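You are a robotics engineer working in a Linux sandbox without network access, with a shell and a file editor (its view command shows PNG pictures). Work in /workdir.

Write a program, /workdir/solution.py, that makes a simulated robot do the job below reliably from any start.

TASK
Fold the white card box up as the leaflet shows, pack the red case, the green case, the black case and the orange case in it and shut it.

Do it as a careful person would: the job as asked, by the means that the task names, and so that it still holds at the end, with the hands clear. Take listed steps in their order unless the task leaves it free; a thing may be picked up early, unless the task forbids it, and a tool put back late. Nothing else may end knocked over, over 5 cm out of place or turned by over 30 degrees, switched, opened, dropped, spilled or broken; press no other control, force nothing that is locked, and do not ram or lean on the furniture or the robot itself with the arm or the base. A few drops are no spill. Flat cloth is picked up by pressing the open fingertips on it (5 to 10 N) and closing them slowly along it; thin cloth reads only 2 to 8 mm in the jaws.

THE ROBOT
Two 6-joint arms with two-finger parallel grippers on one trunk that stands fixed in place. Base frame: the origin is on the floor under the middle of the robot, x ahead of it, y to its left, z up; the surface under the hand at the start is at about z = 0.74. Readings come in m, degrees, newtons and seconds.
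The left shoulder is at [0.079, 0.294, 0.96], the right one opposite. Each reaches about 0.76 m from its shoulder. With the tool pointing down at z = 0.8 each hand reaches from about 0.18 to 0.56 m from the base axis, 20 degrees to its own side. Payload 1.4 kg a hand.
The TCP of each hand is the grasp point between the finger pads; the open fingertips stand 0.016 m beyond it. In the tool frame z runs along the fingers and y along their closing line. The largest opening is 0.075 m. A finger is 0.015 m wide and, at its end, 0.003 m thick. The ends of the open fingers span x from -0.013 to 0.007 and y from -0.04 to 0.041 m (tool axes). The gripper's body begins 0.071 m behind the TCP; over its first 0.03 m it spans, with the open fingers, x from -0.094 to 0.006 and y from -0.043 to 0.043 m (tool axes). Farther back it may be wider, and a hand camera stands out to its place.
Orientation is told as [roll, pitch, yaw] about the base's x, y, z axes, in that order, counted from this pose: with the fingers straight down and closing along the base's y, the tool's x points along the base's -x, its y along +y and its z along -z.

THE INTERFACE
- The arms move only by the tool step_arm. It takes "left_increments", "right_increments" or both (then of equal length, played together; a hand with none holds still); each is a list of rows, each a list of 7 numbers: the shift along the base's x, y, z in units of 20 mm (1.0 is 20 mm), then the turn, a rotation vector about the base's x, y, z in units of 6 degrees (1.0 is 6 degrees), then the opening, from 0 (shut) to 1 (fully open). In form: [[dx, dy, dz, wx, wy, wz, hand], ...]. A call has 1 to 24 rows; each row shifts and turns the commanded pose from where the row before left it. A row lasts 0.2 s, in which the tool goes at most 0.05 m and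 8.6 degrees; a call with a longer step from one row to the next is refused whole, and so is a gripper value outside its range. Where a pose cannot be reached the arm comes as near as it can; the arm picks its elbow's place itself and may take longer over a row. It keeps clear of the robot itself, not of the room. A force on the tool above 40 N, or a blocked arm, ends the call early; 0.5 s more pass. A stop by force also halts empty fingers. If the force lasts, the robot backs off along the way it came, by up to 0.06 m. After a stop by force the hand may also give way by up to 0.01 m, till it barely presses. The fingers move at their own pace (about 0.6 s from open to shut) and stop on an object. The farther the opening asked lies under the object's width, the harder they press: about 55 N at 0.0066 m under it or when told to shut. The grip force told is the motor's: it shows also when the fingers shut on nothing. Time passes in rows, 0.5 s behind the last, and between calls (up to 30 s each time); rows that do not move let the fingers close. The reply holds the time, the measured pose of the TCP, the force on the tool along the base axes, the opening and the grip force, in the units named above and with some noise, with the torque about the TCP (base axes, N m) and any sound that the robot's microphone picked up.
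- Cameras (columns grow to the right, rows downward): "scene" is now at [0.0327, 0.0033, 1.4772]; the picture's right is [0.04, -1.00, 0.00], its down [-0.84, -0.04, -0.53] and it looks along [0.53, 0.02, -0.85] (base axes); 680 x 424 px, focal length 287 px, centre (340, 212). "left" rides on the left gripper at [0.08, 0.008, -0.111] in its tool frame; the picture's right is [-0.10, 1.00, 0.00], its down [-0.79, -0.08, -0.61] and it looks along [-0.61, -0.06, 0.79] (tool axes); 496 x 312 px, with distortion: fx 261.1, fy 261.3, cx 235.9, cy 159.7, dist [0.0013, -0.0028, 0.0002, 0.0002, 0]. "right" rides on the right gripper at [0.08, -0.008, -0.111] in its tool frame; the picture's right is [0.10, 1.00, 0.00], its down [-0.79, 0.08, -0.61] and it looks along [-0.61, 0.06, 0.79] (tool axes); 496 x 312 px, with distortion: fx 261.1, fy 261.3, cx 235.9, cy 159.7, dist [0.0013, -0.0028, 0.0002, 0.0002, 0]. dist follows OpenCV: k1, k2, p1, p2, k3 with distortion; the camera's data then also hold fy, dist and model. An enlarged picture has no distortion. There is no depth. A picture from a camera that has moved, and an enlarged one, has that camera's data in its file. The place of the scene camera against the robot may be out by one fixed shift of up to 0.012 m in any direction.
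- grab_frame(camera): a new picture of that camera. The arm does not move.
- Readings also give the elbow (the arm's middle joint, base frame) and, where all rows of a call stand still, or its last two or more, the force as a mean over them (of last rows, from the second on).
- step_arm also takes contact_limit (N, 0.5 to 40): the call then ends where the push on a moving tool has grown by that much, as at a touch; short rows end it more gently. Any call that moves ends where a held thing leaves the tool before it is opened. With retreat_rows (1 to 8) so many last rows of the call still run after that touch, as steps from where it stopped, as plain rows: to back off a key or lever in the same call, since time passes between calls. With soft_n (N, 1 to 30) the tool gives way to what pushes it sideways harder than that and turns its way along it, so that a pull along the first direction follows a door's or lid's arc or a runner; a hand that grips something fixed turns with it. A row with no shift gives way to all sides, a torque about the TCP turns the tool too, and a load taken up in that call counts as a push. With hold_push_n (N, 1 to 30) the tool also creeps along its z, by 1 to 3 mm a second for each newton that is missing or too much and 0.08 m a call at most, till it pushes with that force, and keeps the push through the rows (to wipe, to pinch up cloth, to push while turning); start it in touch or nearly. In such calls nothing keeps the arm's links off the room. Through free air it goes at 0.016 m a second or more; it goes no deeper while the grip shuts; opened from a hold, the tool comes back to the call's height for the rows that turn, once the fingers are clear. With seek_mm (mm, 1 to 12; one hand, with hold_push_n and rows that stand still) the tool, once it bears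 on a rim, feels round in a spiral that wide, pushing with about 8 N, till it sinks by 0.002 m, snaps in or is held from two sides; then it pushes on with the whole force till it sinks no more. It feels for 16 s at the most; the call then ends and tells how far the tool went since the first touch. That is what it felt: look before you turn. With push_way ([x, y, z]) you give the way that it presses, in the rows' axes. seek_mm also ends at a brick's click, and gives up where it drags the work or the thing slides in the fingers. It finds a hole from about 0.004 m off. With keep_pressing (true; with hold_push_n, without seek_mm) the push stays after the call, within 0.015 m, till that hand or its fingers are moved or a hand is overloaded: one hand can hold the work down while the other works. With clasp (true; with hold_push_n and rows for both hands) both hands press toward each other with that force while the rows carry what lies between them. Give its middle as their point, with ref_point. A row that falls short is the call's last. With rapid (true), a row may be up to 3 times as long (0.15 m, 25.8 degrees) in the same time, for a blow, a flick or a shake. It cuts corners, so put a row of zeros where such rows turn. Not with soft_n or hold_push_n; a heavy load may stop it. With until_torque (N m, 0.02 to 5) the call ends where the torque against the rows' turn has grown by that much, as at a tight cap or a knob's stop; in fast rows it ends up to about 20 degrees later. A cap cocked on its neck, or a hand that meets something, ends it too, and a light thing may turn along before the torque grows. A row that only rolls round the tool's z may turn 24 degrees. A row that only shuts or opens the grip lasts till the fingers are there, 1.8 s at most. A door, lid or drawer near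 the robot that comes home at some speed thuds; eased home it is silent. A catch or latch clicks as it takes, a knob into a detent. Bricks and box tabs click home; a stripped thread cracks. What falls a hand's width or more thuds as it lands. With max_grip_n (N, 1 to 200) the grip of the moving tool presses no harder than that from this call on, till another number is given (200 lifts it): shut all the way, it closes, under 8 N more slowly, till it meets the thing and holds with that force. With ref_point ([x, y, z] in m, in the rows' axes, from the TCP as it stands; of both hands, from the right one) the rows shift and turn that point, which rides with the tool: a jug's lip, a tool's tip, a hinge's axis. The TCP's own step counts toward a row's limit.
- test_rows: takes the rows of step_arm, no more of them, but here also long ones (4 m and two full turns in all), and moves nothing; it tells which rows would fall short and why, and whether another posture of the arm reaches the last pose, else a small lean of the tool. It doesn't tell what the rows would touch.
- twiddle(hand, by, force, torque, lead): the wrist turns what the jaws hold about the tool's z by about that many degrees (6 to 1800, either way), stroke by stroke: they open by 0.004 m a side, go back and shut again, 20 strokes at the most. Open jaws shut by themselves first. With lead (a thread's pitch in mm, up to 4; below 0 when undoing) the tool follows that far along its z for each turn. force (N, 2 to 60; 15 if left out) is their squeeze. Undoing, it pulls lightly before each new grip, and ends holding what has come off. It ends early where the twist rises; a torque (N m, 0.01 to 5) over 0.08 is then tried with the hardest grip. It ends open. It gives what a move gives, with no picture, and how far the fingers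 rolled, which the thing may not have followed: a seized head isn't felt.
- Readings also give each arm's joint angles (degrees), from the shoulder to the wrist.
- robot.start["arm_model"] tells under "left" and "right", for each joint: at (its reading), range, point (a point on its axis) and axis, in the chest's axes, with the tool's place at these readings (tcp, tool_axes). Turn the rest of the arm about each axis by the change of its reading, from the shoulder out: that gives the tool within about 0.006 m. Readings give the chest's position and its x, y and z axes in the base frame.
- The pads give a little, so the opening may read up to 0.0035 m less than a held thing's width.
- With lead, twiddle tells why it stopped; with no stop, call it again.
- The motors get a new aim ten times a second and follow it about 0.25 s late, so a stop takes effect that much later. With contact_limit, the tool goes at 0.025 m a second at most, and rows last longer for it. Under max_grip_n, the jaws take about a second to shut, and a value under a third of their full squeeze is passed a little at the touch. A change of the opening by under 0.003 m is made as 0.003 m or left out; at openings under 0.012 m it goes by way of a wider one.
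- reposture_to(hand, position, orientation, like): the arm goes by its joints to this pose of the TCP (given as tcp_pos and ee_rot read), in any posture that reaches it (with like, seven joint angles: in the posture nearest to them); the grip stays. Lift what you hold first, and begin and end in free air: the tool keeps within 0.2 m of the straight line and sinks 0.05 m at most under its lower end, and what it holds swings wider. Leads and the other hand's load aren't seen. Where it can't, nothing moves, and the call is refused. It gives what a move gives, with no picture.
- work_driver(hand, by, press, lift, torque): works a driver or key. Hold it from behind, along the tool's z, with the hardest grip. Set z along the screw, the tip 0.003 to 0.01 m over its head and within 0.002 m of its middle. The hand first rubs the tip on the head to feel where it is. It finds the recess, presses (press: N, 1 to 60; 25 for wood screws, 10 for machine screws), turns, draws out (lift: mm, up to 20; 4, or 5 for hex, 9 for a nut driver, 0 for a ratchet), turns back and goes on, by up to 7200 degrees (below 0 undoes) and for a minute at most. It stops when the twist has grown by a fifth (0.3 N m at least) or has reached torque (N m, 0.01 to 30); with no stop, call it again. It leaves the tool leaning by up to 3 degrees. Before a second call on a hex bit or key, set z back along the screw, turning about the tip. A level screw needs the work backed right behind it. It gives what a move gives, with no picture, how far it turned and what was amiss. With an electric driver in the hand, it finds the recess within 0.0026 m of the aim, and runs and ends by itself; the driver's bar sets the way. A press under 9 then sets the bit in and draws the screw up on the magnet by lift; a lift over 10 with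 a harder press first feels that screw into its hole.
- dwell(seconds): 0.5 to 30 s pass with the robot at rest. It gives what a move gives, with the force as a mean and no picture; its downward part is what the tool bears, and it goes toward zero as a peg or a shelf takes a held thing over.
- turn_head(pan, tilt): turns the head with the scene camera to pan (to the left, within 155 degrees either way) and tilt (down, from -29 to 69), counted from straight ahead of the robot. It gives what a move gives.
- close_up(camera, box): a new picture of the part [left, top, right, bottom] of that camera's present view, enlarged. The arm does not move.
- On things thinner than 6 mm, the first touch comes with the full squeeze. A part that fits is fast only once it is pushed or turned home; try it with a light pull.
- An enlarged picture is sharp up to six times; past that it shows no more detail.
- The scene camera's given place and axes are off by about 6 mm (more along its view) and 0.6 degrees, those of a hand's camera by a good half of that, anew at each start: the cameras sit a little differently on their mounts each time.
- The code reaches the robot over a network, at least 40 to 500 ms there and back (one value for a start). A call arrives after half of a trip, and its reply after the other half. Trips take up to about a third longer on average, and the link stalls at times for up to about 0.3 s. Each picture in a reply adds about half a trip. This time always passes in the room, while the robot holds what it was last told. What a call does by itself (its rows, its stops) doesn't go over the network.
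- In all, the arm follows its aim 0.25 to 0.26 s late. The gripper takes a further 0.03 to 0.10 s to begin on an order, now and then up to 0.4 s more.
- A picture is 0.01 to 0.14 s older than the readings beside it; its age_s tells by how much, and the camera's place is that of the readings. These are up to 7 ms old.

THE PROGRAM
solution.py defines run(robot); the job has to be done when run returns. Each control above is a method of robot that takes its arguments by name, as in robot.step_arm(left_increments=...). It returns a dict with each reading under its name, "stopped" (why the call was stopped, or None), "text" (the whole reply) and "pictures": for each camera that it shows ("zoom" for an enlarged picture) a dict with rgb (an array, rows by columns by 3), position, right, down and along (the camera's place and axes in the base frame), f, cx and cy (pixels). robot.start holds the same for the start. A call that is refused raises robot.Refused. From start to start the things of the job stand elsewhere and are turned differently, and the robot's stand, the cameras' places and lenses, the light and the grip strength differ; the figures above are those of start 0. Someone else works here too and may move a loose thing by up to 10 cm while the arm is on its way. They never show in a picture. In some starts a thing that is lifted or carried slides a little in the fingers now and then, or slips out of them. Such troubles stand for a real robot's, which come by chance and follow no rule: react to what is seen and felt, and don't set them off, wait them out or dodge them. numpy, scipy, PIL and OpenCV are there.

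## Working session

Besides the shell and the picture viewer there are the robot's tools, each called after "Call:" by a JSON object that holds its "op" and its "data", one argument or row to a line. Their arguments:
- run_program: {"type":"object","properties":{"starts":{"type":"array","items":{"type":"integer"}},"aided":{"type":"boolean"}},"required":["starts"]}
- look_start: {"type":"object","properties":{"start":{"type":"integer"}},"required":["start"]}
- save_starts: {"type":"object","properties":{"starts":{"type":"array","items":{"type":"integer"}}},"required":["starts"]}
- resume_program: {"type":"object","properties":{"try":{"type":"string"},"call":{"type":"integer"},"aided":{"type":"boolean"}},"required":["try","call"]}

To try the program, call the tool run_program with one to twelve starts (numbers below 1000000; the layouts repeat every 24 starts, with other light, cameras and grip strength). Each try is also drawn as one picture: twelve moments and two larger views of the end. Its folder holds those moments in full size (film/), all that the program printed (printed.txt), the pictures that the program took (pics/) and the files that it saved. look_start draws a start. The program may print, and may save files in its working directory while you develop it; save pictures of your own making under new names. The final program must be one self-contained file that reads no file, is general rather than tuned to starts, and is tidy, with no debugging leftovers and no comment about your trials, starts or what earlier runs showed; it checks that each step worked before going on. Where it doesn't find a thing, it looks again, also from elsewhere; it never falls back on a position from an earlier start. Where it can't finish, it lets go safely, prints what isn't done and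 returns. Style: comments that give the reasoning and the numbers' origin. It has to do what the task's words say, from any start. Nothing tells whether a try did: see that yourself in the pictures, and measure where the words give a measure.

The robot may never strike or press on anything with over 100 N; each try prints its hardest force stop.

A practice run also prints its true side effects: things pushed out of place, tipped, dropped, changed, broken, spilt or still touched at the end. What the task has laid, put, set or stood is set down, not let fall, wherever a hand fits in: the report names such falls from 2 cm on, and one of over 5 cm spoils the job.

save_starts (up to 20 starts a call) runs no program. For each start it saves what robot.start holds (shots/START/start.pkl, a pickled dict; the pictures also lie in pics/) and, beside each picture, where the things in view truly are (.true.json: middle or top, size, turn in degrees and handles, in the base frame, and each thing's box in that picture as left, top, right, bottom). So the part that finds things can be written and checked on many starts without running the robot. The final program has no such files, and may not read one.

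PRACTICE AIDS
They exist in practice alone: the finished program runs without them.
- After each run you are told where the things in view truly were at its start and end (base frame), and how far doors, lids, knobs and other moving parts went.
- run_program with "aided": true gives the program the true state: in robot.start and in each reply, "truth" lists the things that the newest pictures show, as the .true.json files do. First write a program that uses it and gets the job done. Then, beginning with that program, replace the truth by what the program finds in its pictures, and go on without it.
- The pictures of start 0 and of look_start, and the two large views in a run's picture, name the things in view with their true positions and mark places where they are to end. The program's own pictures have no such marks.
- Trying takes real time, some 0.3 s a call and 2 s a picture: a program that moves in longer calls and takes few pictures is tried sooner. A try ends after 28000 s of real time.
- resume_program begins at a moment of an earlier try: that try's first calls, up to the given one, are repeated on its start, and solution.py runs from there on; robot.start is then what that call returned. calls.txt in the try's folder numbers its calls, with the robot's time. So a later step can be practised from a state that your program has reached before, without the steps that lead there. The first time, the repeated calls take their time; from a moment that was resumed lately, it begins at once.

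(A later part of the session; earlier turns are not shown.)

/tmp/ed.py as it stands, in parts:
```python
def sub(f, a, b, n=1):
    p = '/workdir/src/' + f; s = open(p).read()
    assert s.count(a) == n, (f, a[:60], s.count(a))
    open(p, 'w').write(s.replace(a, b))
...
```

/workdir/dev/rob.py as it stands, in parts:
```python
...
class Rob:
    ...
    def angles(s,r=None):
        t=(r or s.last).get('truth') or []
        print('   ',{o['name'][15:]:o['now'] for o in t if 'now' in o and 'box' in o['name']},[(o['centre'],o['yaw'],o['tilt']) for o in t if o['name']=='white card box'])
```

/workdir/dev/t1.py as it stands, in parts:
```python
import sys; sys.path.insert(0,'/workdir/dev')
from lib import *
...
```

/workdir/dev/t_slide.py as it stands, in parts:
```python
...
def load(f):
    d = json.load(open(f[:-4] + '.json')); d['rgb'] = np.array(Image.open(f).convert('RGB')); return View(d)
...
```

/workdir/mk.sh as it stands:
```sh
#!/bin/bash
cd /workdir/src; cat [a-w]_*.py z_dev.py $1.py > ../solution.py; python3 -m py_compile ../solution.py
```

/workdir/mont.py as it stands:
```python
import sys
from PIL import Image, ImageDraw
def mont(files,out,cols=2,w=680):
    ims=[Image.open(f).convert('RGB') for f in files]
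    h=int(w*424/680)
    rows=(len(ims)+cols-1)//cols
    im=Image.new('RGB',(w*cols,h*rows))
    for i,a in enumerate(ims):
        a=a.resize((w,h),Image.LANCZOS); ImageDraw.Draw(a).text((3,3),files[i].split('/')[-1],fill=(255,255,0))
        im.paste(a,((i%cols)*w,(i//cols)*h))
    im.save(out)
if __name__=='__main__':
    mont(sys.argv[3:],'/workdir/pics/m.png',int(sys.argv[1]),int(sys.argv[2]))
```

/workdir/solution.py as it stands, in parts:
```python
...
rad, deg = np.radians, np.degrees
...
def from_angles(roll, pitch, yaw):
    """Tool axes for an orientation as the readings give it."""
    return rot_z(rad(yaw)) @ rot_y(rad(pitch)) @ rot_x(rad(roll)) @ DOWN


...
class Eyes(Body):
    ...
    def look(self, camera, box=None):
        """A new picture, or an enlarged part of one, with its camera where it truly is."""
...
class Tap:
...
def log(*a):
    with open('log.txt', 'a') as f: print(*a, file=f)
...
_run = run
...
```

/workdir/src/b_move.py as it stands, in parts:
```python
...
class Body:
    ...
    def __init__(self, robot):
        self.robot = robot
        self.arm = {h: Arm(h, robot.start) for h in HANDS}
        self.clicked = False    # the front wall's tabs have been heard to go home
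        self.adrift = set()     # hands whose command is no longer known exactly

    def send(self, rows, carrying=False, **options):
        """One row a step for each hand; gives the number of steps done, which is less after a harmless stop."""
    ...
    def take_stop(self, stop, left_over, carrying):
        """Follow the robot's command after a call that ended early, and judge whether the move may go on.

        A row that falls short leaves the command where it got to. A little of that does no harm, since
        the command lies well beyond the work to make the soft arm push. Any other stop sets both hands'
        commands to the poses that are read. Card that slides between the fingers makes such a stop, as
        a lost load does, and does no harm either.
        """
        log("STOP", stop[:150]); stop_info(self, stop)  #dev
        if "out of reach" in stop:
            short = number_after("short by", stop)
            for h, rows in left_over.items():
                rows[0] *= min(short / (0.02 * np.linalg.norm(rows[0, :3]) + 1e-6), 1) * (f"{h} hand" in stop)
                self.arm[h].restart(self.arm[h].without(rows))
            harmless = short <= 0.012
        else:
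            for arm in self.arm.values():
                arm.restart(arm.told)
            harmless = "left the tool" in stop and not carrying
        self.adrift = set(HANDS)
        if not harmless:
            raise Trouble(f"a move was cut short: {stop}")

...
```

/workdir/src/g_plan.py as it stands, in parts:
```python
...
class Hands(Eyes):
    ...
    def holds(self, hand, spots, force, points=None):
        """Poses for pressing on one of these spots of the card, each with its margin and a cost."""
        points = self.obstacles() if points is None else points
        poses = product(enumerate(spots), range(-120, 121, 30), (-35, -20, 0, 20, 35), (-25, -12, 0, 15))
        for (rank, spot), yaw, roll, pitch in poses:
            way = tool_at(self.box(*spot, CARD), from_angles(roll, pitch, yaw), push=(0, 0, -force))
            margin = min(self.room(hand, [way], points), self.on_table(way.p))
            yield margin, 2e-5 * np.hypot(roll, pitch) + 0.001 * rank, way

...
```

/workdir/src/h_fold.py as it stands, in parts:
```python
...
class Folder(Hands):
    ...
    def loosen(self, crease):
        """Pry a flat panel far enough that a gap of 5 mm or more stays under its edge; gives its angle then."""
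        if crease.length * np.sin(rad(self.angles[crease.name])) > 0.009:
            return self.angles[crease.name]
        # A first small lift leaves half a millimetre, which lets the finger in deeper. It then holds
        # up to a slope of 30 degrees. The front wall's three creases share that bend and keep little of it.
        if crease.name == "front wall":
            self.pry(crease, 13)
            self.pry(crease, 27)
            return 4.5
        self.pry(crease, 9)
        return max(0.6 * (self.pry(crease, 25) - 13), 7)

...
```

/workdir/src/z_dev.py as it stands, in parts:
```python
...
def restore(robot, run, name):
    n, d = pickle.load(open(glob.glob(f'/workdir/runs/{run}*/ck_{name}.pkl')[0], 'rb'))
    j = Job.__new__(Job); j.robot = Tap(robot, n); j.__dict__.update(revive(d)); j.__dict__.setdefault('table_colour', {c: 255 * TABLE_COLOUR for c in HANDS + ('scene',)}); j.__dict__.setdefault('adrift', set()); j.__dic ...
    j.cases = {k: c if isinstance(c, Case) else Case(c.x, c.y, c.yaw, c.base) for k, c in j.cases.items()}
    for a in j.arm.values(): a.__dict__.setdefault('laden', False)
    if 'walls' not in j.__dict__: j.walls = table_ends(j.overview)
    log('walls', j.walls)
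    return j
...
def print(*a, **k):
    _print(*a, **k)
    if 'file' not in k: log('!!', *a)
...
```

```bash
cd /workdir && python3 - <<'EOF'
import sys; sys.path.insert(0,'/workdir/dev')
from ed import *
sub('h_fold.py', '''        if crease.length * np.sin(rad(self.angles[crease.name])) > 0.009:
            return self.angles[crease.name]
''', '''        angle = self.angles[crease.name]
        if angle > 11 or crease.length * np.sin(rad(angle)) > 0.009:    # the gap is there, even if the fit errs by 3 degrees
            return angle
''')
sub('b_move.py', '''        self.adrift = set()     # hands whose command is no longer known exactly
''', '''        self.adrift = set()     # hands whose command is no longer known exactly
        self.firmness = 1.0     # the share of its full force with which a hand holds the card down
''')
sub('b_move.py', '''            harmless = "left the tool" in stop and not carrying
''', '''            harmless = "left the tool" in stop and not carrying
        if "force on the tool" in stop:     # the joints' friction adds to a hold's reading, so later holds are eased
            self.firmness = max(self.firmness - 0.07, 0.8)
''')
sub('g_plan.py', "from_angles(roll, pitch, yaw), push=(0, 0, -force))", "from_angles(roll, pitch, yaw), push=(0, 0, -force * self.firmness))")
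sub('z_dev.py', "j.__dict__.setdefault('adrift', set());", "j.__dict__.setdefault('adrift', set()); j.__dict__.setdefault('firmness', 1.0);")
EOF
rm -rf src_ctx16; cp -r src src_ctx16; ./final.sh; tail -n 14 solution.py; wc -l solution.py; grep -n "log(\|#dev\|peek\|trace(\|snap(\|open(" solution.py; awk 'length>128' solution.py | wc -l; awk '{ if (length>m) m=length } END {print m}' solution.py
```

```text
unused globals ['facets']
unused attributes []
unknown self attributes ['CELL', 'REACH', 'RISE', 'SPAN', 'TILT']
long lines 0
2499 solution.py
                self.recover()
        raise Trouble("more tries bring no progress")


def run(robot):
    job = Job(robot)
    try:
        job.work()
        print("The box is folded, packed and shut.")
    except (Trouble, robot.Refused) as trouble:
        print(f"Giving up: {trouble}. Not done: {', '.join(job.undone())}.")
        job.recover()
        with suppress(Trouble):
            job.park()
2499 solution.py
1
129
```

Call:
{"op": "run_program", "data": {
  "starts": [16,17,18,19,20,21,22,23]
}}

```text
start 16: the program ran to its end; ended at 1655 s after 898 calls; force stops 0; side effects: none; picture: runs/132_start16/film.png
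truly, at the start (base frame, m): white card box middle [0.389, 0.111, 0.741], turned 110.0 degrees; red case middle [0.367, 0.404, 0.749], turned -110.0 degrees; white card box inside top [0.387, 0.11, 0.743], turned 110.0 degrees; green case middle [0.282, 0.306, 0.749], turned 27.0 degrees; black case middle [0.59, -0.021, 0.749], turned -29.0 degrees; orange case middle [0.568, -0.151, 0.749], turned -79.0 degrees; white card box right side middle [0.352, 0.212, 0.741], turned to 0.0 degrees (shut 90.0, open 0.0); white card box right front ear middle [0.432, 0.241, 0.741], turned to -0.0 degrees (shut 90.0, open 0.0); pressure plate middle [0.325, -0.4, 0.744], turned -90.0 degrees; white card box right back ear middle [0.274, 0.183, 0.741], turned to 0.0 degrees (shut 90.0, open 0.0); stout brass core middle [0.34, -0.29, 0.751], turned -90.0 degrees; thumb nut middle [0.34, -0.515, 0.747], turned -90.0 degrees; white card box front wall middle [0.467, 0.139, 0.741], turned to -0.0 degrees (shut 90.0, open 0.0); mould clamp middle [0.46, -0.4, 0.776], turned -90.0 degrees; white card box wall top middle [0.49, 0.148, 0.741], turned to -0.0 degrees (shut 90.0, open 0.0); slim brass core middle [0.34, -0.23, 0.751], turned -90.0 degrees
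truly, at the end (base frame, m): white card box middle [0.377, 0.023, 0.741], turned -13.0 degrees; red case middle [0.4, -0.001, 0.752], turned -103.0 degrees; white card box inside top [0.377, 0.025, 0.743], turned -13.0 degrees; green case middle [0.352, 0.061, 0.752], turned -13.0 degrees; pressure plate middle [0.325, -0.4, 0.744], turned -90.0 degrees; stout brass core middle [0.34, -0.29, 0.751], turned -90.0 degrees; thumb nut middle [0.34, -0.515, 0.747], turned -90.0 degrees; slim brass core middle [0.34, -0.23, 0.751], turned -90.0 degrees; mould clamp middle [0.46, -0.4, 0.776], turned -90.0 degrees; thumb nut middle [0.34, -0.58, 0.747], turned -90.0 degrees; yellow mould half middle [0.43, -0.26, 0.748], turned -90.0 degrees; pink mould half middle [0.43, -0.545, 0.748], turned -90.0 degrees; brass sprue bush middle [0.52, -0.26, 0.762], turned -90.0 degrees; bush block middle [0.52, -0.26, 0.75], turned -90.0 degrees; white card box left back ear middle [0.329, 0.094, 0.763], turned to 89.3 degrees (shut 90.0, open 0.0); white card box back wall middle [0.39, 0.085, 0.763], turned to 87.3 degrees (shut 90.0, open 0.0)
truly, parts that move: white card box right side turns from 90 (shut) to 0 (open) degrees: 0 at the start, 0 to 134.4 on the way, 89.7 at the end; white card box right front ear turns from 90 (shut) to 0 (open) degrees: -0 at the start, -0.5 to 154 on the way, 89.5 at the end; white card box right back ear turns from 90 (shut) to 0 (open) degrees: 0 at the start, -0.4 to 172 on the way, 89.3 at the end; white card box front wall turns from 90 (shut) to 0 (open) degrees: -0 at the start, -0 to 90.9 on the way, 89.3 at the end; white card box wall top turns from 90 (shut) to 0 (open) degrees: -0 at the start, -0 to 98.1 on the way, 93.9 at the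 end; white card box back wall turns from 90 (shut) to 0 (open) degrees: -0 at the start, -1 to 90.6 on the way, 87.3 at the end; white card box lid turns from 90 (shut) to 0 (open) degrees: -0 at the start, -0.1 to 96 on the way, 96 at the end; white card box right lid wing turns from 90 (shut) to 0 (open) degrees: 0 at the start, 0 to 172 on the way, 94.1 at the end
Trying again: the finger slipped off the right wing
The box is folded, packed and shut.

start 17: the program ran to its end; ended at 1087 s after 748 calls; force stops 0; side effects: none; picture: runs/132_start17/film.png
truly, at the start (base frame, m): white card box middle [0.457, 0.076, 0.741], turned -58.0 degrees; red case middle [0.27, 0.185, 0.749], turned -99.0 degrees; white card box inside top [0.458, 0.077, 0.743], turned -58.0 degrees; green case middle [0.485, 0.337, 0.749], turned 163.0 degrees; black case middle [0.487, -0.145, 0.749], turned -7.0 degrees; orange case middle [0.387, -0.192, 0.749], turned 51.0 degrees; white card box inner wall middle [0.345, 0.005, 0.741], turned to 0.0 degrees (shut 90.0, open 0.0); white card box left front ear middle [0.327, 0.121, 0.741], turned to -0.0 degrees (shut 90.0, open 0.0); white card box wall top middle [0.365, 0.018, 0.741], turned to -0.0 degrees (shut 90.0, open 0.0); white card box right front ear middle [0.442, -0.061, 0.741], turned to -0.0 degrees (shut 90.0, open 0.0); white card box front wall middle [0.386, 0.031, 0.741], turned to -0.0 degrees (shut 90.0, open 0.0); white card box left side middle [0.399, 0.167, 0.741], turned to 0.0 degrees (shut 90.0, open 0.0); slim brass core middle [0.34, -0.28, 0.751], turned -90.0 degrees; white card box left back ear middle [0.469, 0.211, 0.741], turned to 0.0 degrees (shut 90.0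, open 0.0); white card box right side middle [0.515, -0.015, 0.741], turned to 0.0 degrees (shut 90.0, open 0.0); stout brass core middle [0.34, -0.34, 0.751], turned -90.0 degrees
truly, at the end (base frame, m): white card box middle [0.376, 0.02, 0.741], turned -2.0 degrees; red case middle [0.347, 0.051, 0.752], turned -91.0 degrees; white card box inside top [0.376, 0.022, 0.743], turned -2.0 degrees; green case middle [0.405, 0.046, 0.752], turned 179.0 degrees; stout brass core middle [0.34, -0.34, 0.751], turned -90.0 degrees; pressure plate middle [0.325, -0.45, 0.744], turned -90.0 degrees; slim brass core middle [0.34, -0.28, 0.751], turned -90.0 degrees; thumb nut middle [0.34, -0.565, 0.747], turned -90.0 degrees; yellow mould half middle [0.43, -0.31, 0.748], turned -90.0 degrees; mould clamp middle [0.46, -0.45, 0.776], turned -90.0 degrees; thumb nut middle [0.34, -0.63, 0.747], turned -90.0 degrees; pink mould half middle [0.43, -0.595, 0.748], turned -90.0 degrees; bush block middle [0.52, -0.31, 0.75], turned -90.0 degrees; white card box left back ear middle [0.315, 0.08, 0.763], turned to 89.3 degrees (shut 90.0, open 0.0); white card box back wall middle [0.378, 0.083, 0.763], turned to 87.3 degrees (shut 90.0, open 0.0); white card box wall top middle [0.374, -0.039, 0.784], turned to 93.4 degrees (shut 90.0, open 0.0)
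truly, parts that move: white card box inner wall turns from 90 (shut) to 0 (open) degrees: 0 at the start, 0 to 109.1 on the way, 85.7 at the end; white card box left front ear turns from 90 (shut) to 0 (open) degrees: -0 at the start, -0 to 142 on the way, 89.5 at the end; white card box wall top turns from 90 (shut) to 0 (open) degrees: -0 at the start, -0 to 97.9 on the way, 93.4 at the end; white card box right front ear turns from 90 (shut) to 0 (open) degrees: -0 at the start, -0.6 to 137.9 on the way, 89.5 at the end; white card box front wall turns from 90 (shut) to 0 (open) degrees: -0 at the start, -0 to 90.6 on the way, 89.3 at the end; white card box left side turns from 90 (shut) to 0 (open) degrees: 0 at the start, 0 to 133.7 on the way, 89.7 at the end; white card box left back ear turns from 90 (shut) to 0 (open) degrees: 0 at the start, 0 to 172 on the way, 89.3 at the end; white card box right side turns from 90 (shut) to 0 (open) degrees: 0 at the start, 0 to 134.5 on the way, 89.7 at the end
Trying again: the green case has been moved
The box is folded, packed and shut.

start 18: the program ran to its end; ended at 880 s after 495 calls; force stops 0; side effects: none; picture: runs/132_start18/film.png
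truly, at the start (base frame, m): white card box middle [0.374, -0.08, 0.741], turned -108.0 degrees; red case middle [0.336, 0.202, 0.749], turned -96.0 degrees; white card box inside top [0.376, -0.08, 0.743], turned -108.0 degrees; green case middle [0.36, 0.122, 0.749], turned 2.0 degrees; black case middle [0.23, -0.299, 0.749], turned 26.0 degrees; orange case middle [0.306, -0.266, 0.749], turned 144.0 degrees; white card box left front ear middle [0.325, 0.049, 0.741], turned to -0.0 degrees (shut 90.0, open 0.0); white card box inner wall middle [0.248, -0.04, 0.741], turned to 0.0 degrees (shut 90.0, open 0.0); white card box wall top middle [0.271, -0.047, 0.741], turned to -0.0 degrees (shut 90.0, open 0.0); white card box front wall middle [0.295, -0.055, 0.741], turned to -0.0 degrees (shut 90.0, open 0.0); white card box left side middle [0.407, 0.023, 0.741], turned to 0.0 degrees (shut 90.0, open 0.0); white card box right front ear middle [0.26, -0.157, 0.741], turned to -0.0 degrees (shut 90.0, open 0.0); white card box right side middle [0.342, -0.183, 0.741], turned to 0.0 degrees (shut 90.0, open 0.0); white card box left back ear middle [0.485, -0.002, 0.741], turned to 0.0 degrees (shut 90.0, open 0.0); white card box right back ear middle [0.42, -0.208, 0.741], turned to 0.0 degrees (shut 90.0, open 0.0); white card box back wall middle [0.454, -0.105, 0.741], turned to -0.0 degrees (shut 90.0, open 0.0)
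truly, at the end (base frame, m): white card box middle [0.359, 0.028, 0.742], turned -96.0 degrees; red case middle [0.336, 0.202, 0.749], turned -96.0 degrees; white card box inside top [0.361, 0.028, 0.743], turned -96.0 degrees; green case middle [0.516, 0.329, 0.749], turned 0.0 degrees; black case middle [0.23, -0.299, 0.749], turned 26.0 degrees; orange case middle [0.306, -0.266, 0.749], turned 144.0 degrees; slim brass core middle [0.29, -0.43, 0.751], turned -90.0 degrees; stout brass core middle [0.29, -0.49, 0.751], turned -90.0 degrees; yellow mould half middle [0.38, -0.46, 0.748], turned -90.0 degrees; brass sprue bush middle [0.47, -0.46, 0.762], turned -90.0 degrees; pressure plate middle [0.275, -0.6, 0.744], turned -90.0 degrees; bush block middle [0.47, -0.46, 0.75], turned -90.0 degrees; mould clamp middle [0.41, -0.6, 0.776], turned -90.0 degrees; white card box left front ear middle [0.301, 0.103, 0.77], turned to 73.4 degrees (shut 90.0, open 0.0); white card box left side middle [0.369, 0.121, 0.762], turned to 72.4 degrees (shut 90.0, open 0.0); white card box left back ear middle [0.451, 0.112, 0.762], turned to -0.8 degrees (shut 90.0, open 0.0)
truly, parts that move: white card box left front ear turns from 90 (shut) to 0 (open) degrees: -0 at the start, -0.6 to 136.4 on the way, 73.4 at the end; white card box inner wall turns from 90 (shut) to 0 (open) degrees: 0 at the start, 0 to 2.6 on the way, 1.2 at the end; white card box wall top turns from 90 (shut) to 0 (open) degrees: -0 at the start, -0.2 to 2.1 on the way, 1.3 at the end; white card box front wall turns from 90 (shut) to 0 (open) degrees: -0 at the start, -5.4 to 0.4 on the way, 0.1 at the end; white card box left side turns from 90 (shut) to 0 (open) degrees: 0 at the start,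 0 to 134.4 on the way, 72.4 at the end; white card box right front ear turns from 90 (shut) to 0 (open) degrees: -0 at the start, -0 to 21.8 on the way, 9.6 at the end; white card box right side turns from 90 (shut) to 0 (open) degrees: 0 at the start, 0 to 132.3 on the way, 70.5 at the end; white card box left back ear turns from 90 (shut) to 0 (open) degrees: 0 at the start, -0.8 to 0 on the way, -0.8 at the end
Giving up: more tries bring no progress. Not done: right front ear, left back ear, right back ear, wall top, front wall, right wing, left wing, flap, red, green, black, orange, lid.

start 19: the program ran to its end; ended at 1076 s after 724 calls; force stops 0; side effects: none; picture: runs/132_start19/film.png
truly, at the start (base frame, m): white card box middle [0.342, 0.026, 0.741], turned -105.0 degrees; red case middle [0.613, 0.087, 0.749], turned -145.0 degrees; white card box inside top [0.343, 0.025, 0.743], turned -105.0 degrees; green case middle [0.497, 0.241, 0.749], turned -89.0 degrees; black case middle [0.346, -0.249, 0.749], turned -176.0 degrees; orange case middle [0.452, -0.273, 0.749], turned 42.0 degrees; white card box left front ear middle [0.287, 0.152, 0.741], turned to -0.0 degrees (shut 90.0, open 0.0); white card box left side middle [0.369, 0.13, 0.741], turned to 0.0 degrees (shut 90.0, open 0.0); white card box front wall middle [0.261, 0.047, 0.741], turned to -0.0 degrees (shut 90.0, open 0.0); white card box wall top middle [0.237, 0.053, 0.741], turned to -0.0 degrees (shut 90.0, open 0.0); white card box inner wall middle [0.214, 0.06, 0.741], turned to 0.0 degrees (shut 90.0, open 0.0); white card box left back ear middle [0.449, 0.109, 0.741], turned to 0.0 degrees (shut 90.0, open 0.0); white card box back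 wall middle [0.422, 0.004, 0.741], turned to -0.0 degrees (shut 90.0, open 0.0); white card box right side middle [0.314, -0.079, 0.741], turned to 0.0 degrees (shut 90.0, open 0.0); white card box right front ear middle [0.232, -0.057, 0.741], turned to -0.0 degrees (shut 90.0, open 0.0); white card box right back ear middle [0.394, -0.1, 0.741], turned to 0.0 degrees (shut 90.0, open 0.0)
truly, at the end (base frame, m): white card box middle [0.367, 0.015, 0.741], turned -1.0 degrees; red case middle [0.395, 0.042, 0.752], turned 179.0 degrees; white card box inside top [0.367, 0.017, 0.743], turned -1.0 degrees; green case middle [0.335, 0.046, 0.752], turned -91.0 degrees; stout brass core middle [0.29, -0.39, 0.751], turned -90.0 degrees; slim brass core middle [0.29, -0.33, 0.751], turned -90.0 degrees; pressure plate middle [0.275, -0.5, 0.744], turned -90.0 degrees; yellow mould half middle [0.38, -0.36, 0.748], turned -90.0 degrees; mould clamp middle [0.41, -0.5, 0.776], turned -90.0 degrees; brass sprue bush middle [0.47, -0.36, 0.762], turned -90.0 degrees; bush block middle [0.47, -0.36, 0.75], turned -90.0 degrees; thumb nut middle [0.29, -0.615, 0.747], turned -90.0 degrees; pink mould half middle [0.38, -0.645, 0.748], turned -90.0 degrees; thumb nut middle [0.29, -0.68, 0.747], turned -90.0 degrees; white card box left back ear middle [0.306, 0.075, 0.763], turned to 89.4 degrees (shut 90.0, open 0.0); white card box back wall middle [0.368, 0.078, 0.763], turned to 87.3 degrees (shut 90.0, open 0.0)
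truly, parts that move: white card box left front ear turns from 90 (shut) to 0 (open) degrees: -0 at the start, -0 to 135.6 on the way, 89.5 at the end; white card box left side turns from 90 (shut) to 0 (open) degrees: 0 at the start, 0 to 133.8 on the way, 89.7 at the end; white card box front wall turns from 90 (shut) to 0 (open) degrees: -0 at the start, -0 to 91 on the way, 89.3 at the end; white card box wall top turns from 90 (shut) to 0 (open) degrees: -0 at the start, -0 to 96 on the way, 93.9 at the end; white card box inner wall turns from 90 (shut) to 0 (open) degrees: 0 at the start, 0 to 108.9 on the way, 85.3 at the end; white card box left back ear turns from 90 (shut) to 0 (open) degrees: 0 at the start, 0 to 172 on the way, 89.4 at the end; white card box back wall turns from 90 (shut) to 0 (open) degrees: -0 at the start, -0.6 to 90.6 on the way, 87.3 at the end; white card box right side turns from 90 (shut) to 0 (open) degrees: 0 at the start, 0 to 133.4 on the way, 89.7 at the end
The box is folded, packed and shut.

start 20: the program ran to its end; ended at 1390 s after 828 calls; force stops 0; side effects: none; picture: runs/132_start20/film.png
truly, at the start (base frame, m): white card box middle [0.489, -0.075, 0.741], turned -57.0 degrees; red case middle [0.431, 0.104, 0.749], turned -176.0 degrees; white card box inside top [0.49, -0.074, 0.743], turned -57.0 degrees; green case middle [0.655, 0.164, 0.749], turned -156.0 degrees; black case middle [0.599, -0.304, 0.749], turned -43.0 degrees; orange case middle [0.531, -0.351, 0.749], turned -73.0 degrees; stout brass core middle [0.44, -0.49, 0.751], turned -90.0 degrees; slim brass core middle [0.44, -0.43, 0.751], turned -90.0 degrees; pressure plate middle [0.425, -0.6, 0.744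], turned -90.0 degrees; thumb nut middle [0.44, -0.715, 0.747], turned -90.0 degrees; yellow mould half middle [0.53, -0.46, 0.748], turned -90.0 degrees; mould clamp middle [0.56, -0.6, 0.776], turned -90.0 degrees; thumb nut middle [0.44, -0.78, 0.747], turned -90.0 degrees; brass sprue bush middle [0.62, -0.46, 0.762], turned -90.0 degrees
truly, at the end (base frame, m): white card box middle [0.42, -0.008, 0.741], turned 0.0 degrees; red case middle [0.39, 0.022, 0.752], turned 180.0 degrees; white card box inside top [0.42, -0.006, 0.743], turned 0.0 degrees; green case middle [0.45, -0.024, 0.752], turned -90.0 degrees; slim brass core middle [0.44, -0.43, 0.751], turned -90.0 degrees; stout brass core middle [0.44, -0.49, 0.751], turned -90.0 degrees; pressure plate middle [0.425, -0.6, 0.744], turned -90.0 degrees; yellow mould half middle [0.53, -0.46, 0.748], turned -90.0 degrees; white card box left back ear middle [0.358, 0.051, 0.763], turned to 89.3 degrees (shut 90.0, open 0.0); white card box back wall middle [0.42, 0.055, 0.763], turned to 87.3 degrees (shut 90.0, open 0.0); white card box wall top middle [0.42, -0.066, 0.784], turned to 93.2 degrees (shut 90.0, open 0.0); mould clamp middle [0.56, -0.6, 0.776], turned -90.0 degrees; bush block middle [0.62, -0.46, 0.75], turned -90.0 degrees; white card box front wall middle [0.42, -0.07, 0.763], turned to 89.3 degrees (shut 90.0, open 0.0); thumb nut middle [0.44, -0.715, 0.747], turned -90.0 degrees; white card box left lid wing middle [0.339, -0.002, 0.765], turned to 91.7 degrees (shut 90.0, open 0.0)
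truly, parts that move: white card box inner wall turns from 90 (shut) to 0 (open) degrees: 0 at the start, 0 to 110.4 on the way, 86 at the end; white card box right front ear turns from 90 (shut) to 0 (open) degrees: -0 at the start, -0 to 145.3 on the way, 89.5 at the end; white card box wall top turns from 90 (shut) to 0 (open) degrees: -0 at the start, -0 to 97.9 on the way, 93.2 at the end; white card box front wall turns from 90 (shut) to 0 (open) degrees: -0 at the start, -0 to 90.6 on the way, 89.3 at the end; white card box left side turns from 90 (shut) to 0 (open) degrees: 0 at the start, 0 to 139.3 on the way, 89.7 at the end; white card box left front ear turns from 90 (shut) to 0 (open) degrees: -0 at the start, -10.4 to 148 on the way, 89.5 at the end; white card box left back ear turns from 90 (shut) to 0 (open) degrees: 0 at the start, -10.4 to 172 on the way, 89.3 at the end; white card box back wall turns from 90 (shut) to 0 (open) degrees: -0 at the start, -0.2 to 90.6 on the way, 87.3 at the end
Trying again: a move was cut short: stopped in row 9 (right hand): the held thing left the tool; the commanded pose is now the measured one
The box is folded, packed and shut.

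start 21: the program ran to its end; ended at 1244 s after 745 calls; force stops 0; side effects: none; picture: runs/132_start21/film.png
truly, at the start (base frame, m): white card box middle [0.415, -0.115, 0.741], turned -85.0 degrees; red case middle [0.277, 0.073, 0.749], turned -95.0 degrees; white card box inside top [0.417, -0.115, 0.743], turned -85.0 degrees; green case middle [0.509, 0.113, 0.749], turned -14.0 degrees; black case middle [0.323, -0.315, 0.749], turned 107.0 degrees; orange case middle [0.47, -0.316, 0.749], turned -154.0 degrees; white card box right front ear middle [0.34, -0.23, 0.741], turned to -0.0 degrees (shut 90.0, open 0.0); white card box left front ear middle [0.32, -0.015, 0.741], turned to -0.0 degrees (shut 90.0, open 0.0); white card box left side middle [0.405, -0.007, 0.741], turned to 0.0 degrees (shut 90.0, open 0.0); white card box right side middle [0.425, -0.223, 0.741], turned to 0.0 degrees (shut 90.0, open 0.0); white card box wall top middle [0.307, -0.125, 0.741], turned to -0.0 degrees (shut 90.0, open 0.0); white card box inner wall middle [0.283, -0.127, 0.741], turned to 0.0 degrees (shut 90.0, open 0.0); white card box front wall middle [0.332, -0.123, 0.741], turned to -0.0 degrees (shut 90.0, open 0.0); slim brass core middle [0.34, -0.43, 0.751], turned -90.0 degrees; white card box left back ear middle [0.488, 0.0, 0.741], turned to 0.0 degrees (shut 90.0, open 0.0); white card box right back ear middle [0.507, -0.215, 0.741], turned to 0.0 degrees (shut 90.0, open 0.0)
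truly, at the end (base frame, m): white card box middle [0.376, 0.022, 0.741], turned -12.0 degrees; red case middle [0.412, 0.04, 0.752], turned -102.0 degrees; white card box inside top [0.376, 0.024, 0.743], turned -12.0 degrees; green case middle [0.353, 0.055, 0.752], turned 169.0 degrees; slim brass core middle [0.34, -0.43, 0.751], turned -90.0 degrees; stout brass core middle [0.34, -0.49, 0.751], turned -90.0 degrees; yellow mould half middle [0.43, -0.46, 0.748], turned -90.0 degrees; pressure plate middle [0.325, -0.6, 0.744], turned -90.0 degrees; brass sprue bush middle [0.52, -0.46, 0.762], turned -90.0 degrees; bush block middle [0.52, -0.46, 0.75], turned -90.0 degrees; white card box left back ear middle [0.327, 0.092, 0.763], turned to 89.3 degrees (shut 90.0, open 0.0); mould clamp middle [0.46, -0.6, 0.776], turned -90.0 degrees; white card box back wall middle [0.389, 0.084, 0.763], turned to 87.3 degrees (shut 90.0, open 0.0); white card box left lid wing middle [0.297, 0.044, 0.765], turned to 91.5 degrees (shut 90.0, open 0.0); white card box left side middle [0.291, 0.04, 0.763], turned to 89.8 degrees (shut 90.0, open 0.0); thumb nut middle [0.34, -0.715, 0.747], turned -90.0 degrees
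truly, parts that move: white card box right front ear turns from 90 (shut) to 0 (open) degrees: -0 at the start, -0.1 to 137.1 on the way, 89.5 at the end; white card box left front ear turns from 90 (shut) to 0 (open) degrees: -0 at the start, -0.6 to 141.6 on the way, 89.5 at the end; white card box left side turns from 90 (shut) to 0 (open) degrees: 0 at the start, 0 to 134.4 on the way, 89.8 at the end; white card box right side turns from 90 (shut) to 0 (open) degrees: 0 at the start, 0 to 134.1 on the way, 89.7 at the end; white card box wall top turns from 90 (shut) to 0 (open) degrees: -0 at the start, -0 to 95.9 on the way, 93.3 at the end; white card box inner wall turns from 90 (shut) to 0 (open) degrees: 0 at the start, 0 to 109.7 on the way, 85.9 at the end; white card box front wall turns from 90 (shut) to 0 (open) degrees: -0 at the start, -0 to 91.5 on the way, 89.3 at the end; white card box left back ear turns from 90 (shut) to 0 (open) degrees: 0 at the start, -0.6 to 172 on the way, 89.3 at the end
The box is folded, packed and shut.

start 22: the program ran to its end; ended at 1251 s after 785 calls; force stops 0; side effects: none; picture: runs/132_start22/film.png
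truly, at the start (base frame, m): white card box middle [0.407, 0.13, 0.741], turned -96.0 degrees; red case middle [0.44, 0.378, 0.749], turned 170.0 degrees; white card box inside top [0.409, 0.13, 0.743], turned -96.0 degrees; green case middle [0.275, 0.281, 0.749], turned -52.0 degrees; black case middle [0.334, -0.126, 0.749], turned -47.0 degrees; orange case middle [0.652, -0.092, 0.749], turned -27.0 degrees; white card box left front ear middle [0.333, 0.246, 0.741], turned to -0.0 degrees (shut 90.0, open 0.0); white card box right front ear middle [0.311, 0.031, 0.741], turned to -0.0 degrees (shut 90.0, open 0.0); white card box front wall middle [0.324, 0.138, 0.741], turned to -0.0 degrees (shut 90.0, open 0.0); white card box wall top middle [0.299, 0.14, 0.741], turned to -0.0 degrees (shut 90.0, open 0.0); white card box inner wall middle [0.275, 0.143, 0.741], turned to 0.0 degrees (shut 90.0, open 0.0); white card box left side middle [0.418, 0.237, 0.741], turned to 0.0 degrees (shut 90.0, open 0.0); white card box right side middle [0.396, 0.022, 0.741], turned to 0.0 degrees (shut 90.0, open 0.0); white card box left back ear middle [0.5, 0.229, 0.741], turned to 0.0 degrees (shut 90.0, open 0.0); white card box back wall middle [0.49, 0.122, 0.741], turned to -0.0 degrees (shut 90.0, open 0.0); white card box right back ear middle [0.479, 0.014, 0.741], turned to 0.0 degrees (shut 90.0, open 0.0)
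truly, at the end (base frame, m): white card box middle [0.376, 0.018, 0.741], turned -1.0 degrees; red case middle [0.406, 0.048, 0.752], turned 179.0 degrees; white card box inside top [0.376, 0.02, 0.743], turned -1.0 degrees; green case middle [0.345, 0.048, 0.752], turned -90.0 degrees; pressure plate middle [0.325, -0.4, 0.744], turned -90.0 degrees; stout brass core middle [0.34, -0.29, 0.751], turned -90.0 degrees; thumb nut middle [0.34, -0.515, 0.747], turned -90.0 degrees; mould clamp middle [0.424, -0.423, 0.776], turned -70.0 degrees; slim brass core middle [0.34, -0.23, 0.751], turned -90.0 degrees; thumb nut middle [0.34, -0.58, 0.747], turned -90.0 degrees; yellow mould half middle [0.43, -0.26, 0.748], turned -90.0 degrees; pink mould half middle [0.43, -0.545, 0.748], turned -90.0 degrees; brass sprue bush middle [0.52, -0.26, 0.762], turned -90.0 degrees; bush block middle [0.52, -0.26, 0.75], turned -90.0 degrees; white card box left back ear middle [0.314, 0.077, 0.763], turned to 89.4 degrees (shut 90.0, open 0.0); white card box back wall middle [0.377, 0.08, 0.763], turned to 87.3 degrees (shut 90.0, open 0.0)
truly, parts that move: white card box left front ear turns from 90 (shut) to 0 (open) degrees: -0 at the start, -0 to 144.2 on the way, 89.5 at the end; white card box right front ear turns from 90 (shut) to 0 (open) degrees: -0 at the start, -0.7 to 144.6 on the way, 89.5 at the end; white card box front wall turns from 90 (shut) to 0 (open) degrees: -0 at the start, -0 to 90.9 on the way, 89.3 at the end; white card box wall top turns from 90 (shut) to 0 (open) degrees: -0 at the start, -0 to 97.8 on the way, 93.4 at the end; white card box inner wall turns from 90 (shut) to 0 (open) degrees: 0 at the start, 0 to 109.2 on the way, 85.6 at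 the end; white card box left side turns from 90 (shut) to 0 (open) degrees: 0 at the start, 0 to 130.3 on the way, 89.5 at the end; white card box right side turns from 90 (shut) to 0 (open) degrees: 0 at the start, 0 to 134.5 on the way, 89.7 at the end; white card box left back ear turns from 90 (shut) to 0 (open) degrees: 0 at the start, 0 to 172 on the way, 89.4 at the end
The box is folded, packed and shut.

start 23: the program ran to its end; ended at 1261 s after 781 calls; force stops 0; side effects: none; picture: runs/132_start23/film.png
truly, at the start (base frame, m): white card box middle [0.459, 0.054, 0.741], turned -66.0 degrees; red case middle [0.325, 0.235, 0.749], turned 25.0 degrees; white card box inside top [0.461, 0.055, 0.743], turned -66.0 degrees; green case middle [0.41, 0.276, 0.749], turned 50.0 degrees; black case middle [0.325, -0.134, 0.749], turned -124.0 degrees; orange case middle [0.648, -0.16, 0.749], turned -38.0 degrees; white card box inner wall middle [0.338, 0.0, 0.741], turned to 0.0 degrees (shut 90.0, open 0.0); white card box right front ear middle [0.425, -0.079, 0.741], turned to -0.0 degrees (shut 90.0, open 0.0); white card box wall top middle [0.36, 0.01, 0.741], turned to -0.0 degrees (shut 90.0, open 0.0); white card box front wall middle [0.383, 0.02, 0.741], turned to -0.0 degrees (shut 90.0, open 0.0); slim brass core middle [0.34, -0.28, 0.751], turned -90.0 degrees; white card box left front ear middle [0.337, 0.118, 0.741], turned to -0.0 degrees (shut 90.0, open 0.0); white card box right side middle [0.503, -0.045, 0.741], turned to 0.0 degrees (shut 90.0, open 0.0); white card box left side middle [0.415, 0.153, 0.741], turned to 0.0 degrees (shut 90.0, open 0.0); stout brass core middle [0.34, -0.34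, 0.751], turned -90.0 degrees; yellow mould half middle [0.43, -0.31, 0.748], turned -90.0 degrees
truly, at the end (base frame, m): white card box middle [0.387, 0.021, 0.741], turned -2.0 degrees; red case middle [0.355, 0.054, 0.752], turned -3.0 degrees; white card box inside top [0.387, 0.023, 0.743], turned -2.0 degrees; green case middle [0.415, 0.052, 0.752], turned -2.0 degrees; orange case middle [0.419, 0.0, 0.752], turned 88.0 degrees; pressure plate middle [0.325, -0.45, 0.744], turned -90.0 degrees; stout brass core middle [0.34, -0.34, 0.751], turned -90.0 degrees; slim brass core middle [0.34, -0.28, 0.751], turned -90.0 degrees; thumb nut middle [0.34, -0.565, 0.747], turned -90.0 degrees; yellow mould half middle [0.43, -0.31, 0.748], turned -90.0 degrees; mould clamp middle [0.46, -0.45, 0.776], turned -90.0 degrees; thumb nut middle [0.34, -0.63, 0.747], turned -90.0 degrees; pink mould half middle [0.43, -0.595, 0.748], turned -90.0 degrees; brass sprue bush middle [0.52, -0.31, 0.762], turned -90.0 degrees; bush block middle [0.52, -0.31, 0.75], turned -90.0 degrees; white card box left back ear middle [0.326, 0.082, 0.763], turned to 89.3 degrees (shut 90.0, open 0.0)
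truly, parts that move: white card box inner wall turns from 90 (shut) to 0 (open) degrees: 0 at the start, 0 to 108.5 on the way, 85.3 at the end; white card box right front ear turns from 90 (shut) to 0 (open) degrees: -0 at the start, -0.1 to 148.1 on the way, 89.5 at the end; white card box wall top turns from 90 (shut) to 0 (open) degrees: -0 at the start, -0 to 97.9 on the way, 93.7 at the end; white card box front wall turns from 90 (shut) to 0 (open) degrees: -0 at the start, -0 to 90.8 on the way, 89.3 at the end; white card box left front ear turns from 90 (shut) to 0 (open) degrees: -0 at the start, -0.4 to 136.8 on the way, 89.5 at the end; white card box right side turns from 90 (shut) to 0 (open) degrees: 0 at the start, 0 to 132.3 on the way, 89.8 at the end; white card box left side turns from 90 (shut) to 0 (open) degrees: 0 at the start, 0 to 134.4 on the way, 89.7 at the end; white card box back wall turns from 90 (shut) to 0 (open) degrees: -0 at the start, -0.3 to 90.6 on the way, 87.3 at the end
The box is folded, packed and shut.
```

```bash
cd /workdir && cp solution.py final_132.py; ls runs/132_start18/pics | grep png | tail -30 | tr '\n' ' '; ls runs/132_start18/film; python3 mont.py 3 520 runs/132_start18/film/*0[6-9]*.png runs/132_start18/film/*1[01]*.png 2>&1 | tail -1
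```

```text
404_zoom.png 411_scene.png 412_zoom.png 418_zoom.png 428_scene.png 429_zoom.png 436_zoom.png 443_scene.png 444_zoom.png 448_zoom.png 457_scene.png 458_zoom.png 465_zoom.png 472_scene.png 473_zoom.png 476_zoom.png 485_scene.png 486_zoom.png 490_zoom.png 497_scene.png 498_zoom.png 501_zoom.png 510_scene.png 511_zoom.png 515_zoom.png 522_scene.png 523_zoom.png 526_zoom.png 535_scene.png 536_zoom.png 00_0s.png
01_42s.png
02_91s.png
03_156s.png
04_231s.png
05_326s.png
06_438s.png
07_499s.png
08_589s.png
09_681s.png
10_795s.png
11_880s.png
```

View /workdir/runs/132_start18/film.png

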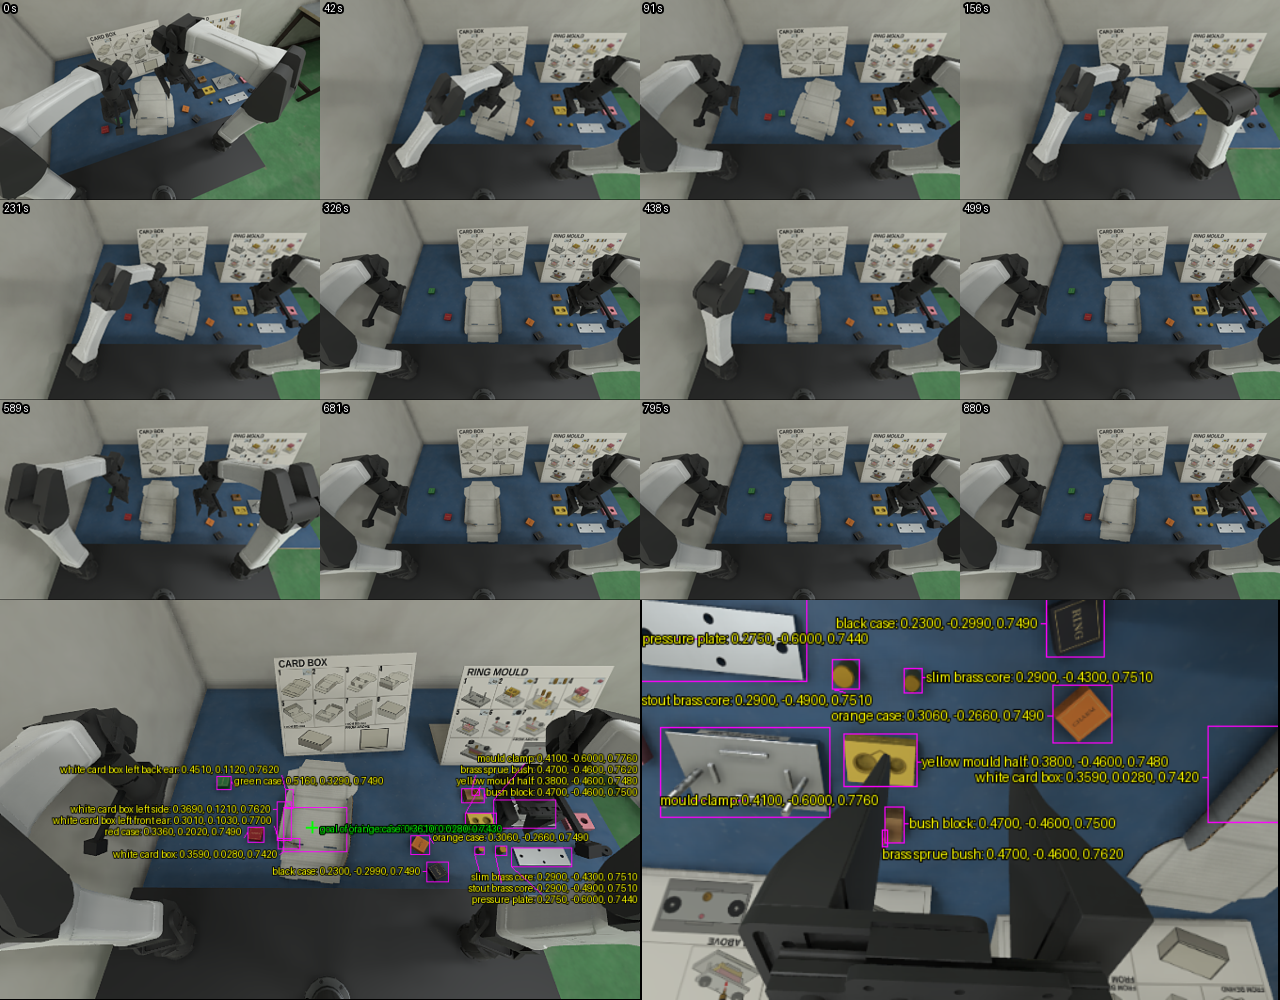

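```bash
cd /workdir && cat > src/x2.py <<'EOF'
PEEK = ('front wall', 'back wall')
_report = report
def report(j, steps):
    j.look('scene'); log('  kit', [(o['name'][:9], o['centre'][:2], o['yaw']) for o in j.robot.truth if 'clamp' in o['name']])
    _report(j, steps)
def run(robot):
    global STOP
    STOP = lambda j, steps: steps == ['lid'] or j.tries[steps[0]] > 3
    try: _run(Tap(robot))
    except Stop: pass
EOF
./mk.sh x2 && tail -n 5 solution.py; ls runs/132_start22/pics | grep scene.png | tr '\n' ' '
```

```text
def run(robot):
    global STOP
    STOP = lambda j, steps: steps == ['lid'] or j.tries[steps[0]] > 3
    try: _run(Tap(robot))
    except Stop: pass
000_scene.png 002_scene.png 005_scene.png 007_scene.png 073_scene.png 076_scene.png 147_scene.png 175_scene.png 189_scene.png 218_scene.png 236_scene.png 302_scene.png 317_scene.png 333_scene.png 350_scene.png 365_scene.png 388_scene.png 406_scene.png 448_scene.png 465_scene.png 478_scene.png 492_scene.png 537_scene.png 591_scene.png 652_scene.png 698_scene.png 722_scene.png 745_scene.png 769_scene.png 793_scene.png 830_scene.png 
```

```bash
cd /workdir && python3 - <<'EOF'
import glob, json, numpy as np
from PIL import Image
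fs = sorted(glob.glob('runs/132_start22/pics/*_scene.png'))
prev=None
for f in fs[1:]:
    c = json.load(open(f[:-3]+'json'))
    d = np.array([0.46,-0.36,0.75]) - c['position']
    u = c['cx'] + c['f']*(d@c['right'])/(d@c['along']); v = c['cy'] + c['f']*(d@c['down'])/(d@c['along'])
    im = np.asarray(Image.open(f).convert('RGB')).astype(float)[int(v)-25:int(v)+25, int(u)-25:int(u)+25]
    print(f[-13:-10], round(abs(im-prev).mean(),1) if prev is not None else (u,v), end=' | '); prev=im
EOF
```

```text
002 (np.float64(463.57603034185837), np.float64(207.8837363167318)) | 005 37.5 | 007 2.3 | 073 3.4 | 076 23.5 | 147 2.5 | 175 2.4 | 189 2.4 | 218 28.4 | 236 2.3 | 302 2.3 | 317 2.4 | 333 2.5 | 350 2.5 | 365 2.5 | 388 2.3 | 406 2.4 | 448 2.5 | 465 2.5 | 478 2.2 | 492 2.3 | 537 2.4 | 591 2.7 | 652 2.4 | 698 2.3 | 722 2.4 | 745 2.2 | 769 2.6 | 793 2.2 | 830 2.8 | 
```

```bash
cd /workdir && python3 - <<'EOF'
from PIL import Image
for n in ('073','076','189','218'):
    Image.open(f'runs/132_start22/pics/{n}_scene.png').crop((220,110,560,290)).resize((680,360),Image.LANCZOS).save(f'pics/c22_{n}.png')
EOF
python3 mont.py 2 600 pics/c22_*.png; sed -n '168,200p' runs/132_start22/calls.txt | tr '\n' ';'
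```

```text
168 225.0 s test_rows;169 225.2 s test_rows;170 225.3 s test_rows;171 230.8 s step_arm;172 236.6 s step_arm;173 236.7 s grab_frame;174 238.0 s step_arm;175 238.8 s step_arm;176 238.9 s grab_frame;177 240.2 s step_arm;178 240.3 s grab_frame;179 243.4 s step_arm;180 248.7 s step_arm;181 253.9 s step_arm;182 254.7 s step_arm;183 255.5 s step_arm;184 255.6 s grab_frame;185 257.5 s step_arm;186 258.9 s step_arm;187 260.1 s step_arm;188 260.3 s test_rows;189 263.5 s step_arm;190 266.5 s step_arm;191 266.6 s grab_frame;192 266.7 s close_up;193 267.2 s close_up;194 268.3 s test_rows;195 268.6 s test_rows;196 271.8 s step_arm;197 272.6 s step_arm;198 273.4 s step_arm;199 273.5 s close_up;200 275.0 s step_arm;
```

View /workdir/pics/m.png

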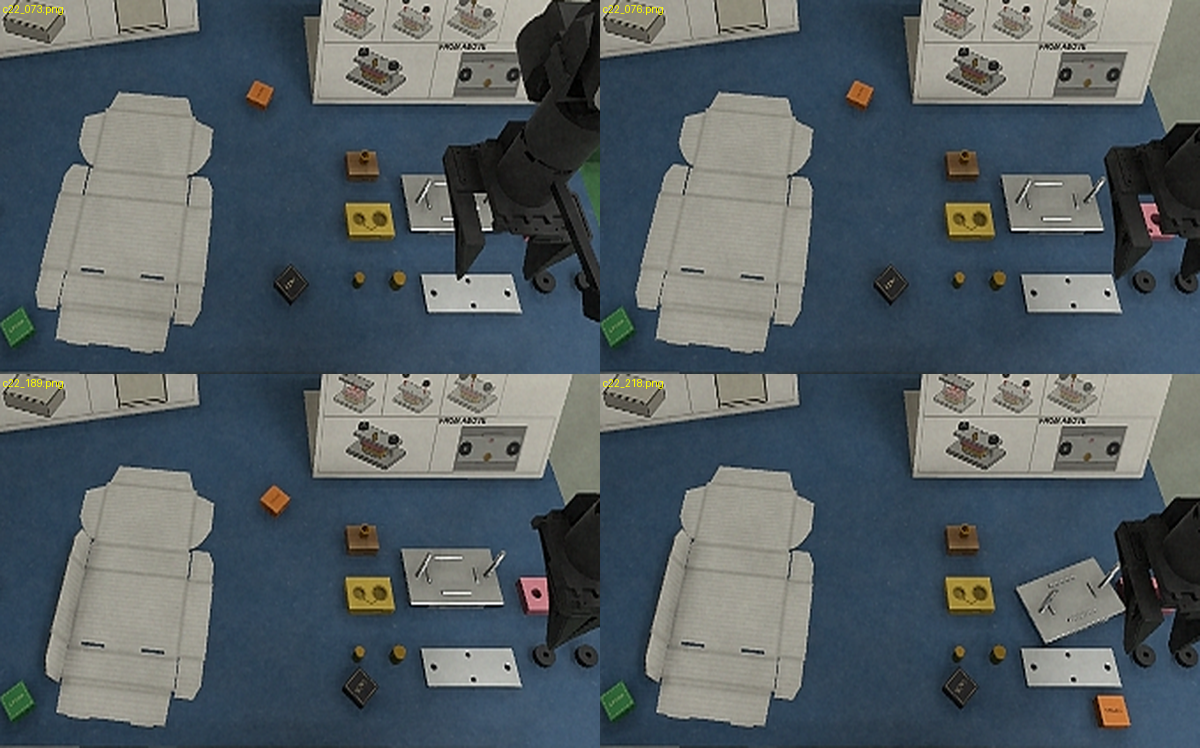

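```bash
cd /workdir && sed -n '/^class Surroundings/,/^def table_ends/p' src/e_sight.py | head -70
```

```text
class Surroundings:
    """Where the table is bare or holds only the box and the cases, and what stands on the rest."""

    CELL = 0.005

    def __init__(self, view, box, angles, cases):
        x, y = np.arange(0.05, 0.95, self.CELL), np.arange(-0.62, 0.62, self.CELL)
        self.corner = np.array([x[0], y[0]])

        def cell(points):
            return (view.ground(points, TABLE)[:, :2] - self.corner)[:, ::-1] / self.CELL

        table = bare_table(view, x, y)
        ours = draw_box(table.shape, view.place, cell, box, angles)
        for case in cases:
            cv2.circle(ours, tuple(cell(case.corners).mean(0).round().astype(int).tolist()), 6, 1, -1)
        bare = table | (grown(ours, 3) > 0)
        self.front = x[np.argmax(table[:, abs(y) < 0.4].mean(1) > 0.25)]    # the table's edge; card may hang over it
        bare[x < self.front + 0.015] = True
        taken = cv2.morphologyEx(1 - bare.astype(np.uint8), cv2.MORPH_OPEN, np.ones((2, 2))) > 0
        self.free = ndi.distance_transform_edt(~taken) * self.CELL
        # A thing can be no taller than its picture allows: the point above its rim must be taken too.
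        rim = np.argwhere(taken & (grown(~taken, 1) > 0))[::2] * self.CELL + self.corner
        points = np.vstack([np.c_[rim, np.full(len(rim), TABLE + z)] for z in (0.008, 0.03, 0.055, 0.08, 0.11)])
        in_reach = (abs(points[:, 1] + 0.02) < 0.48) & (points[:, 0] < 0.82)
        self.points = points[in_reach & (self.clearance(view.ground(points, TABLE)) < 0.004)]

    def clearance(self, points):
        """How far each point is from where the table is taken, seen from above."""
        i, j = ((np.atleast_2d(points)[:, :2] - self.corner) / self.CELL).T
        return ndi.map_coordinates(self.free, [i, j], order=1)
```

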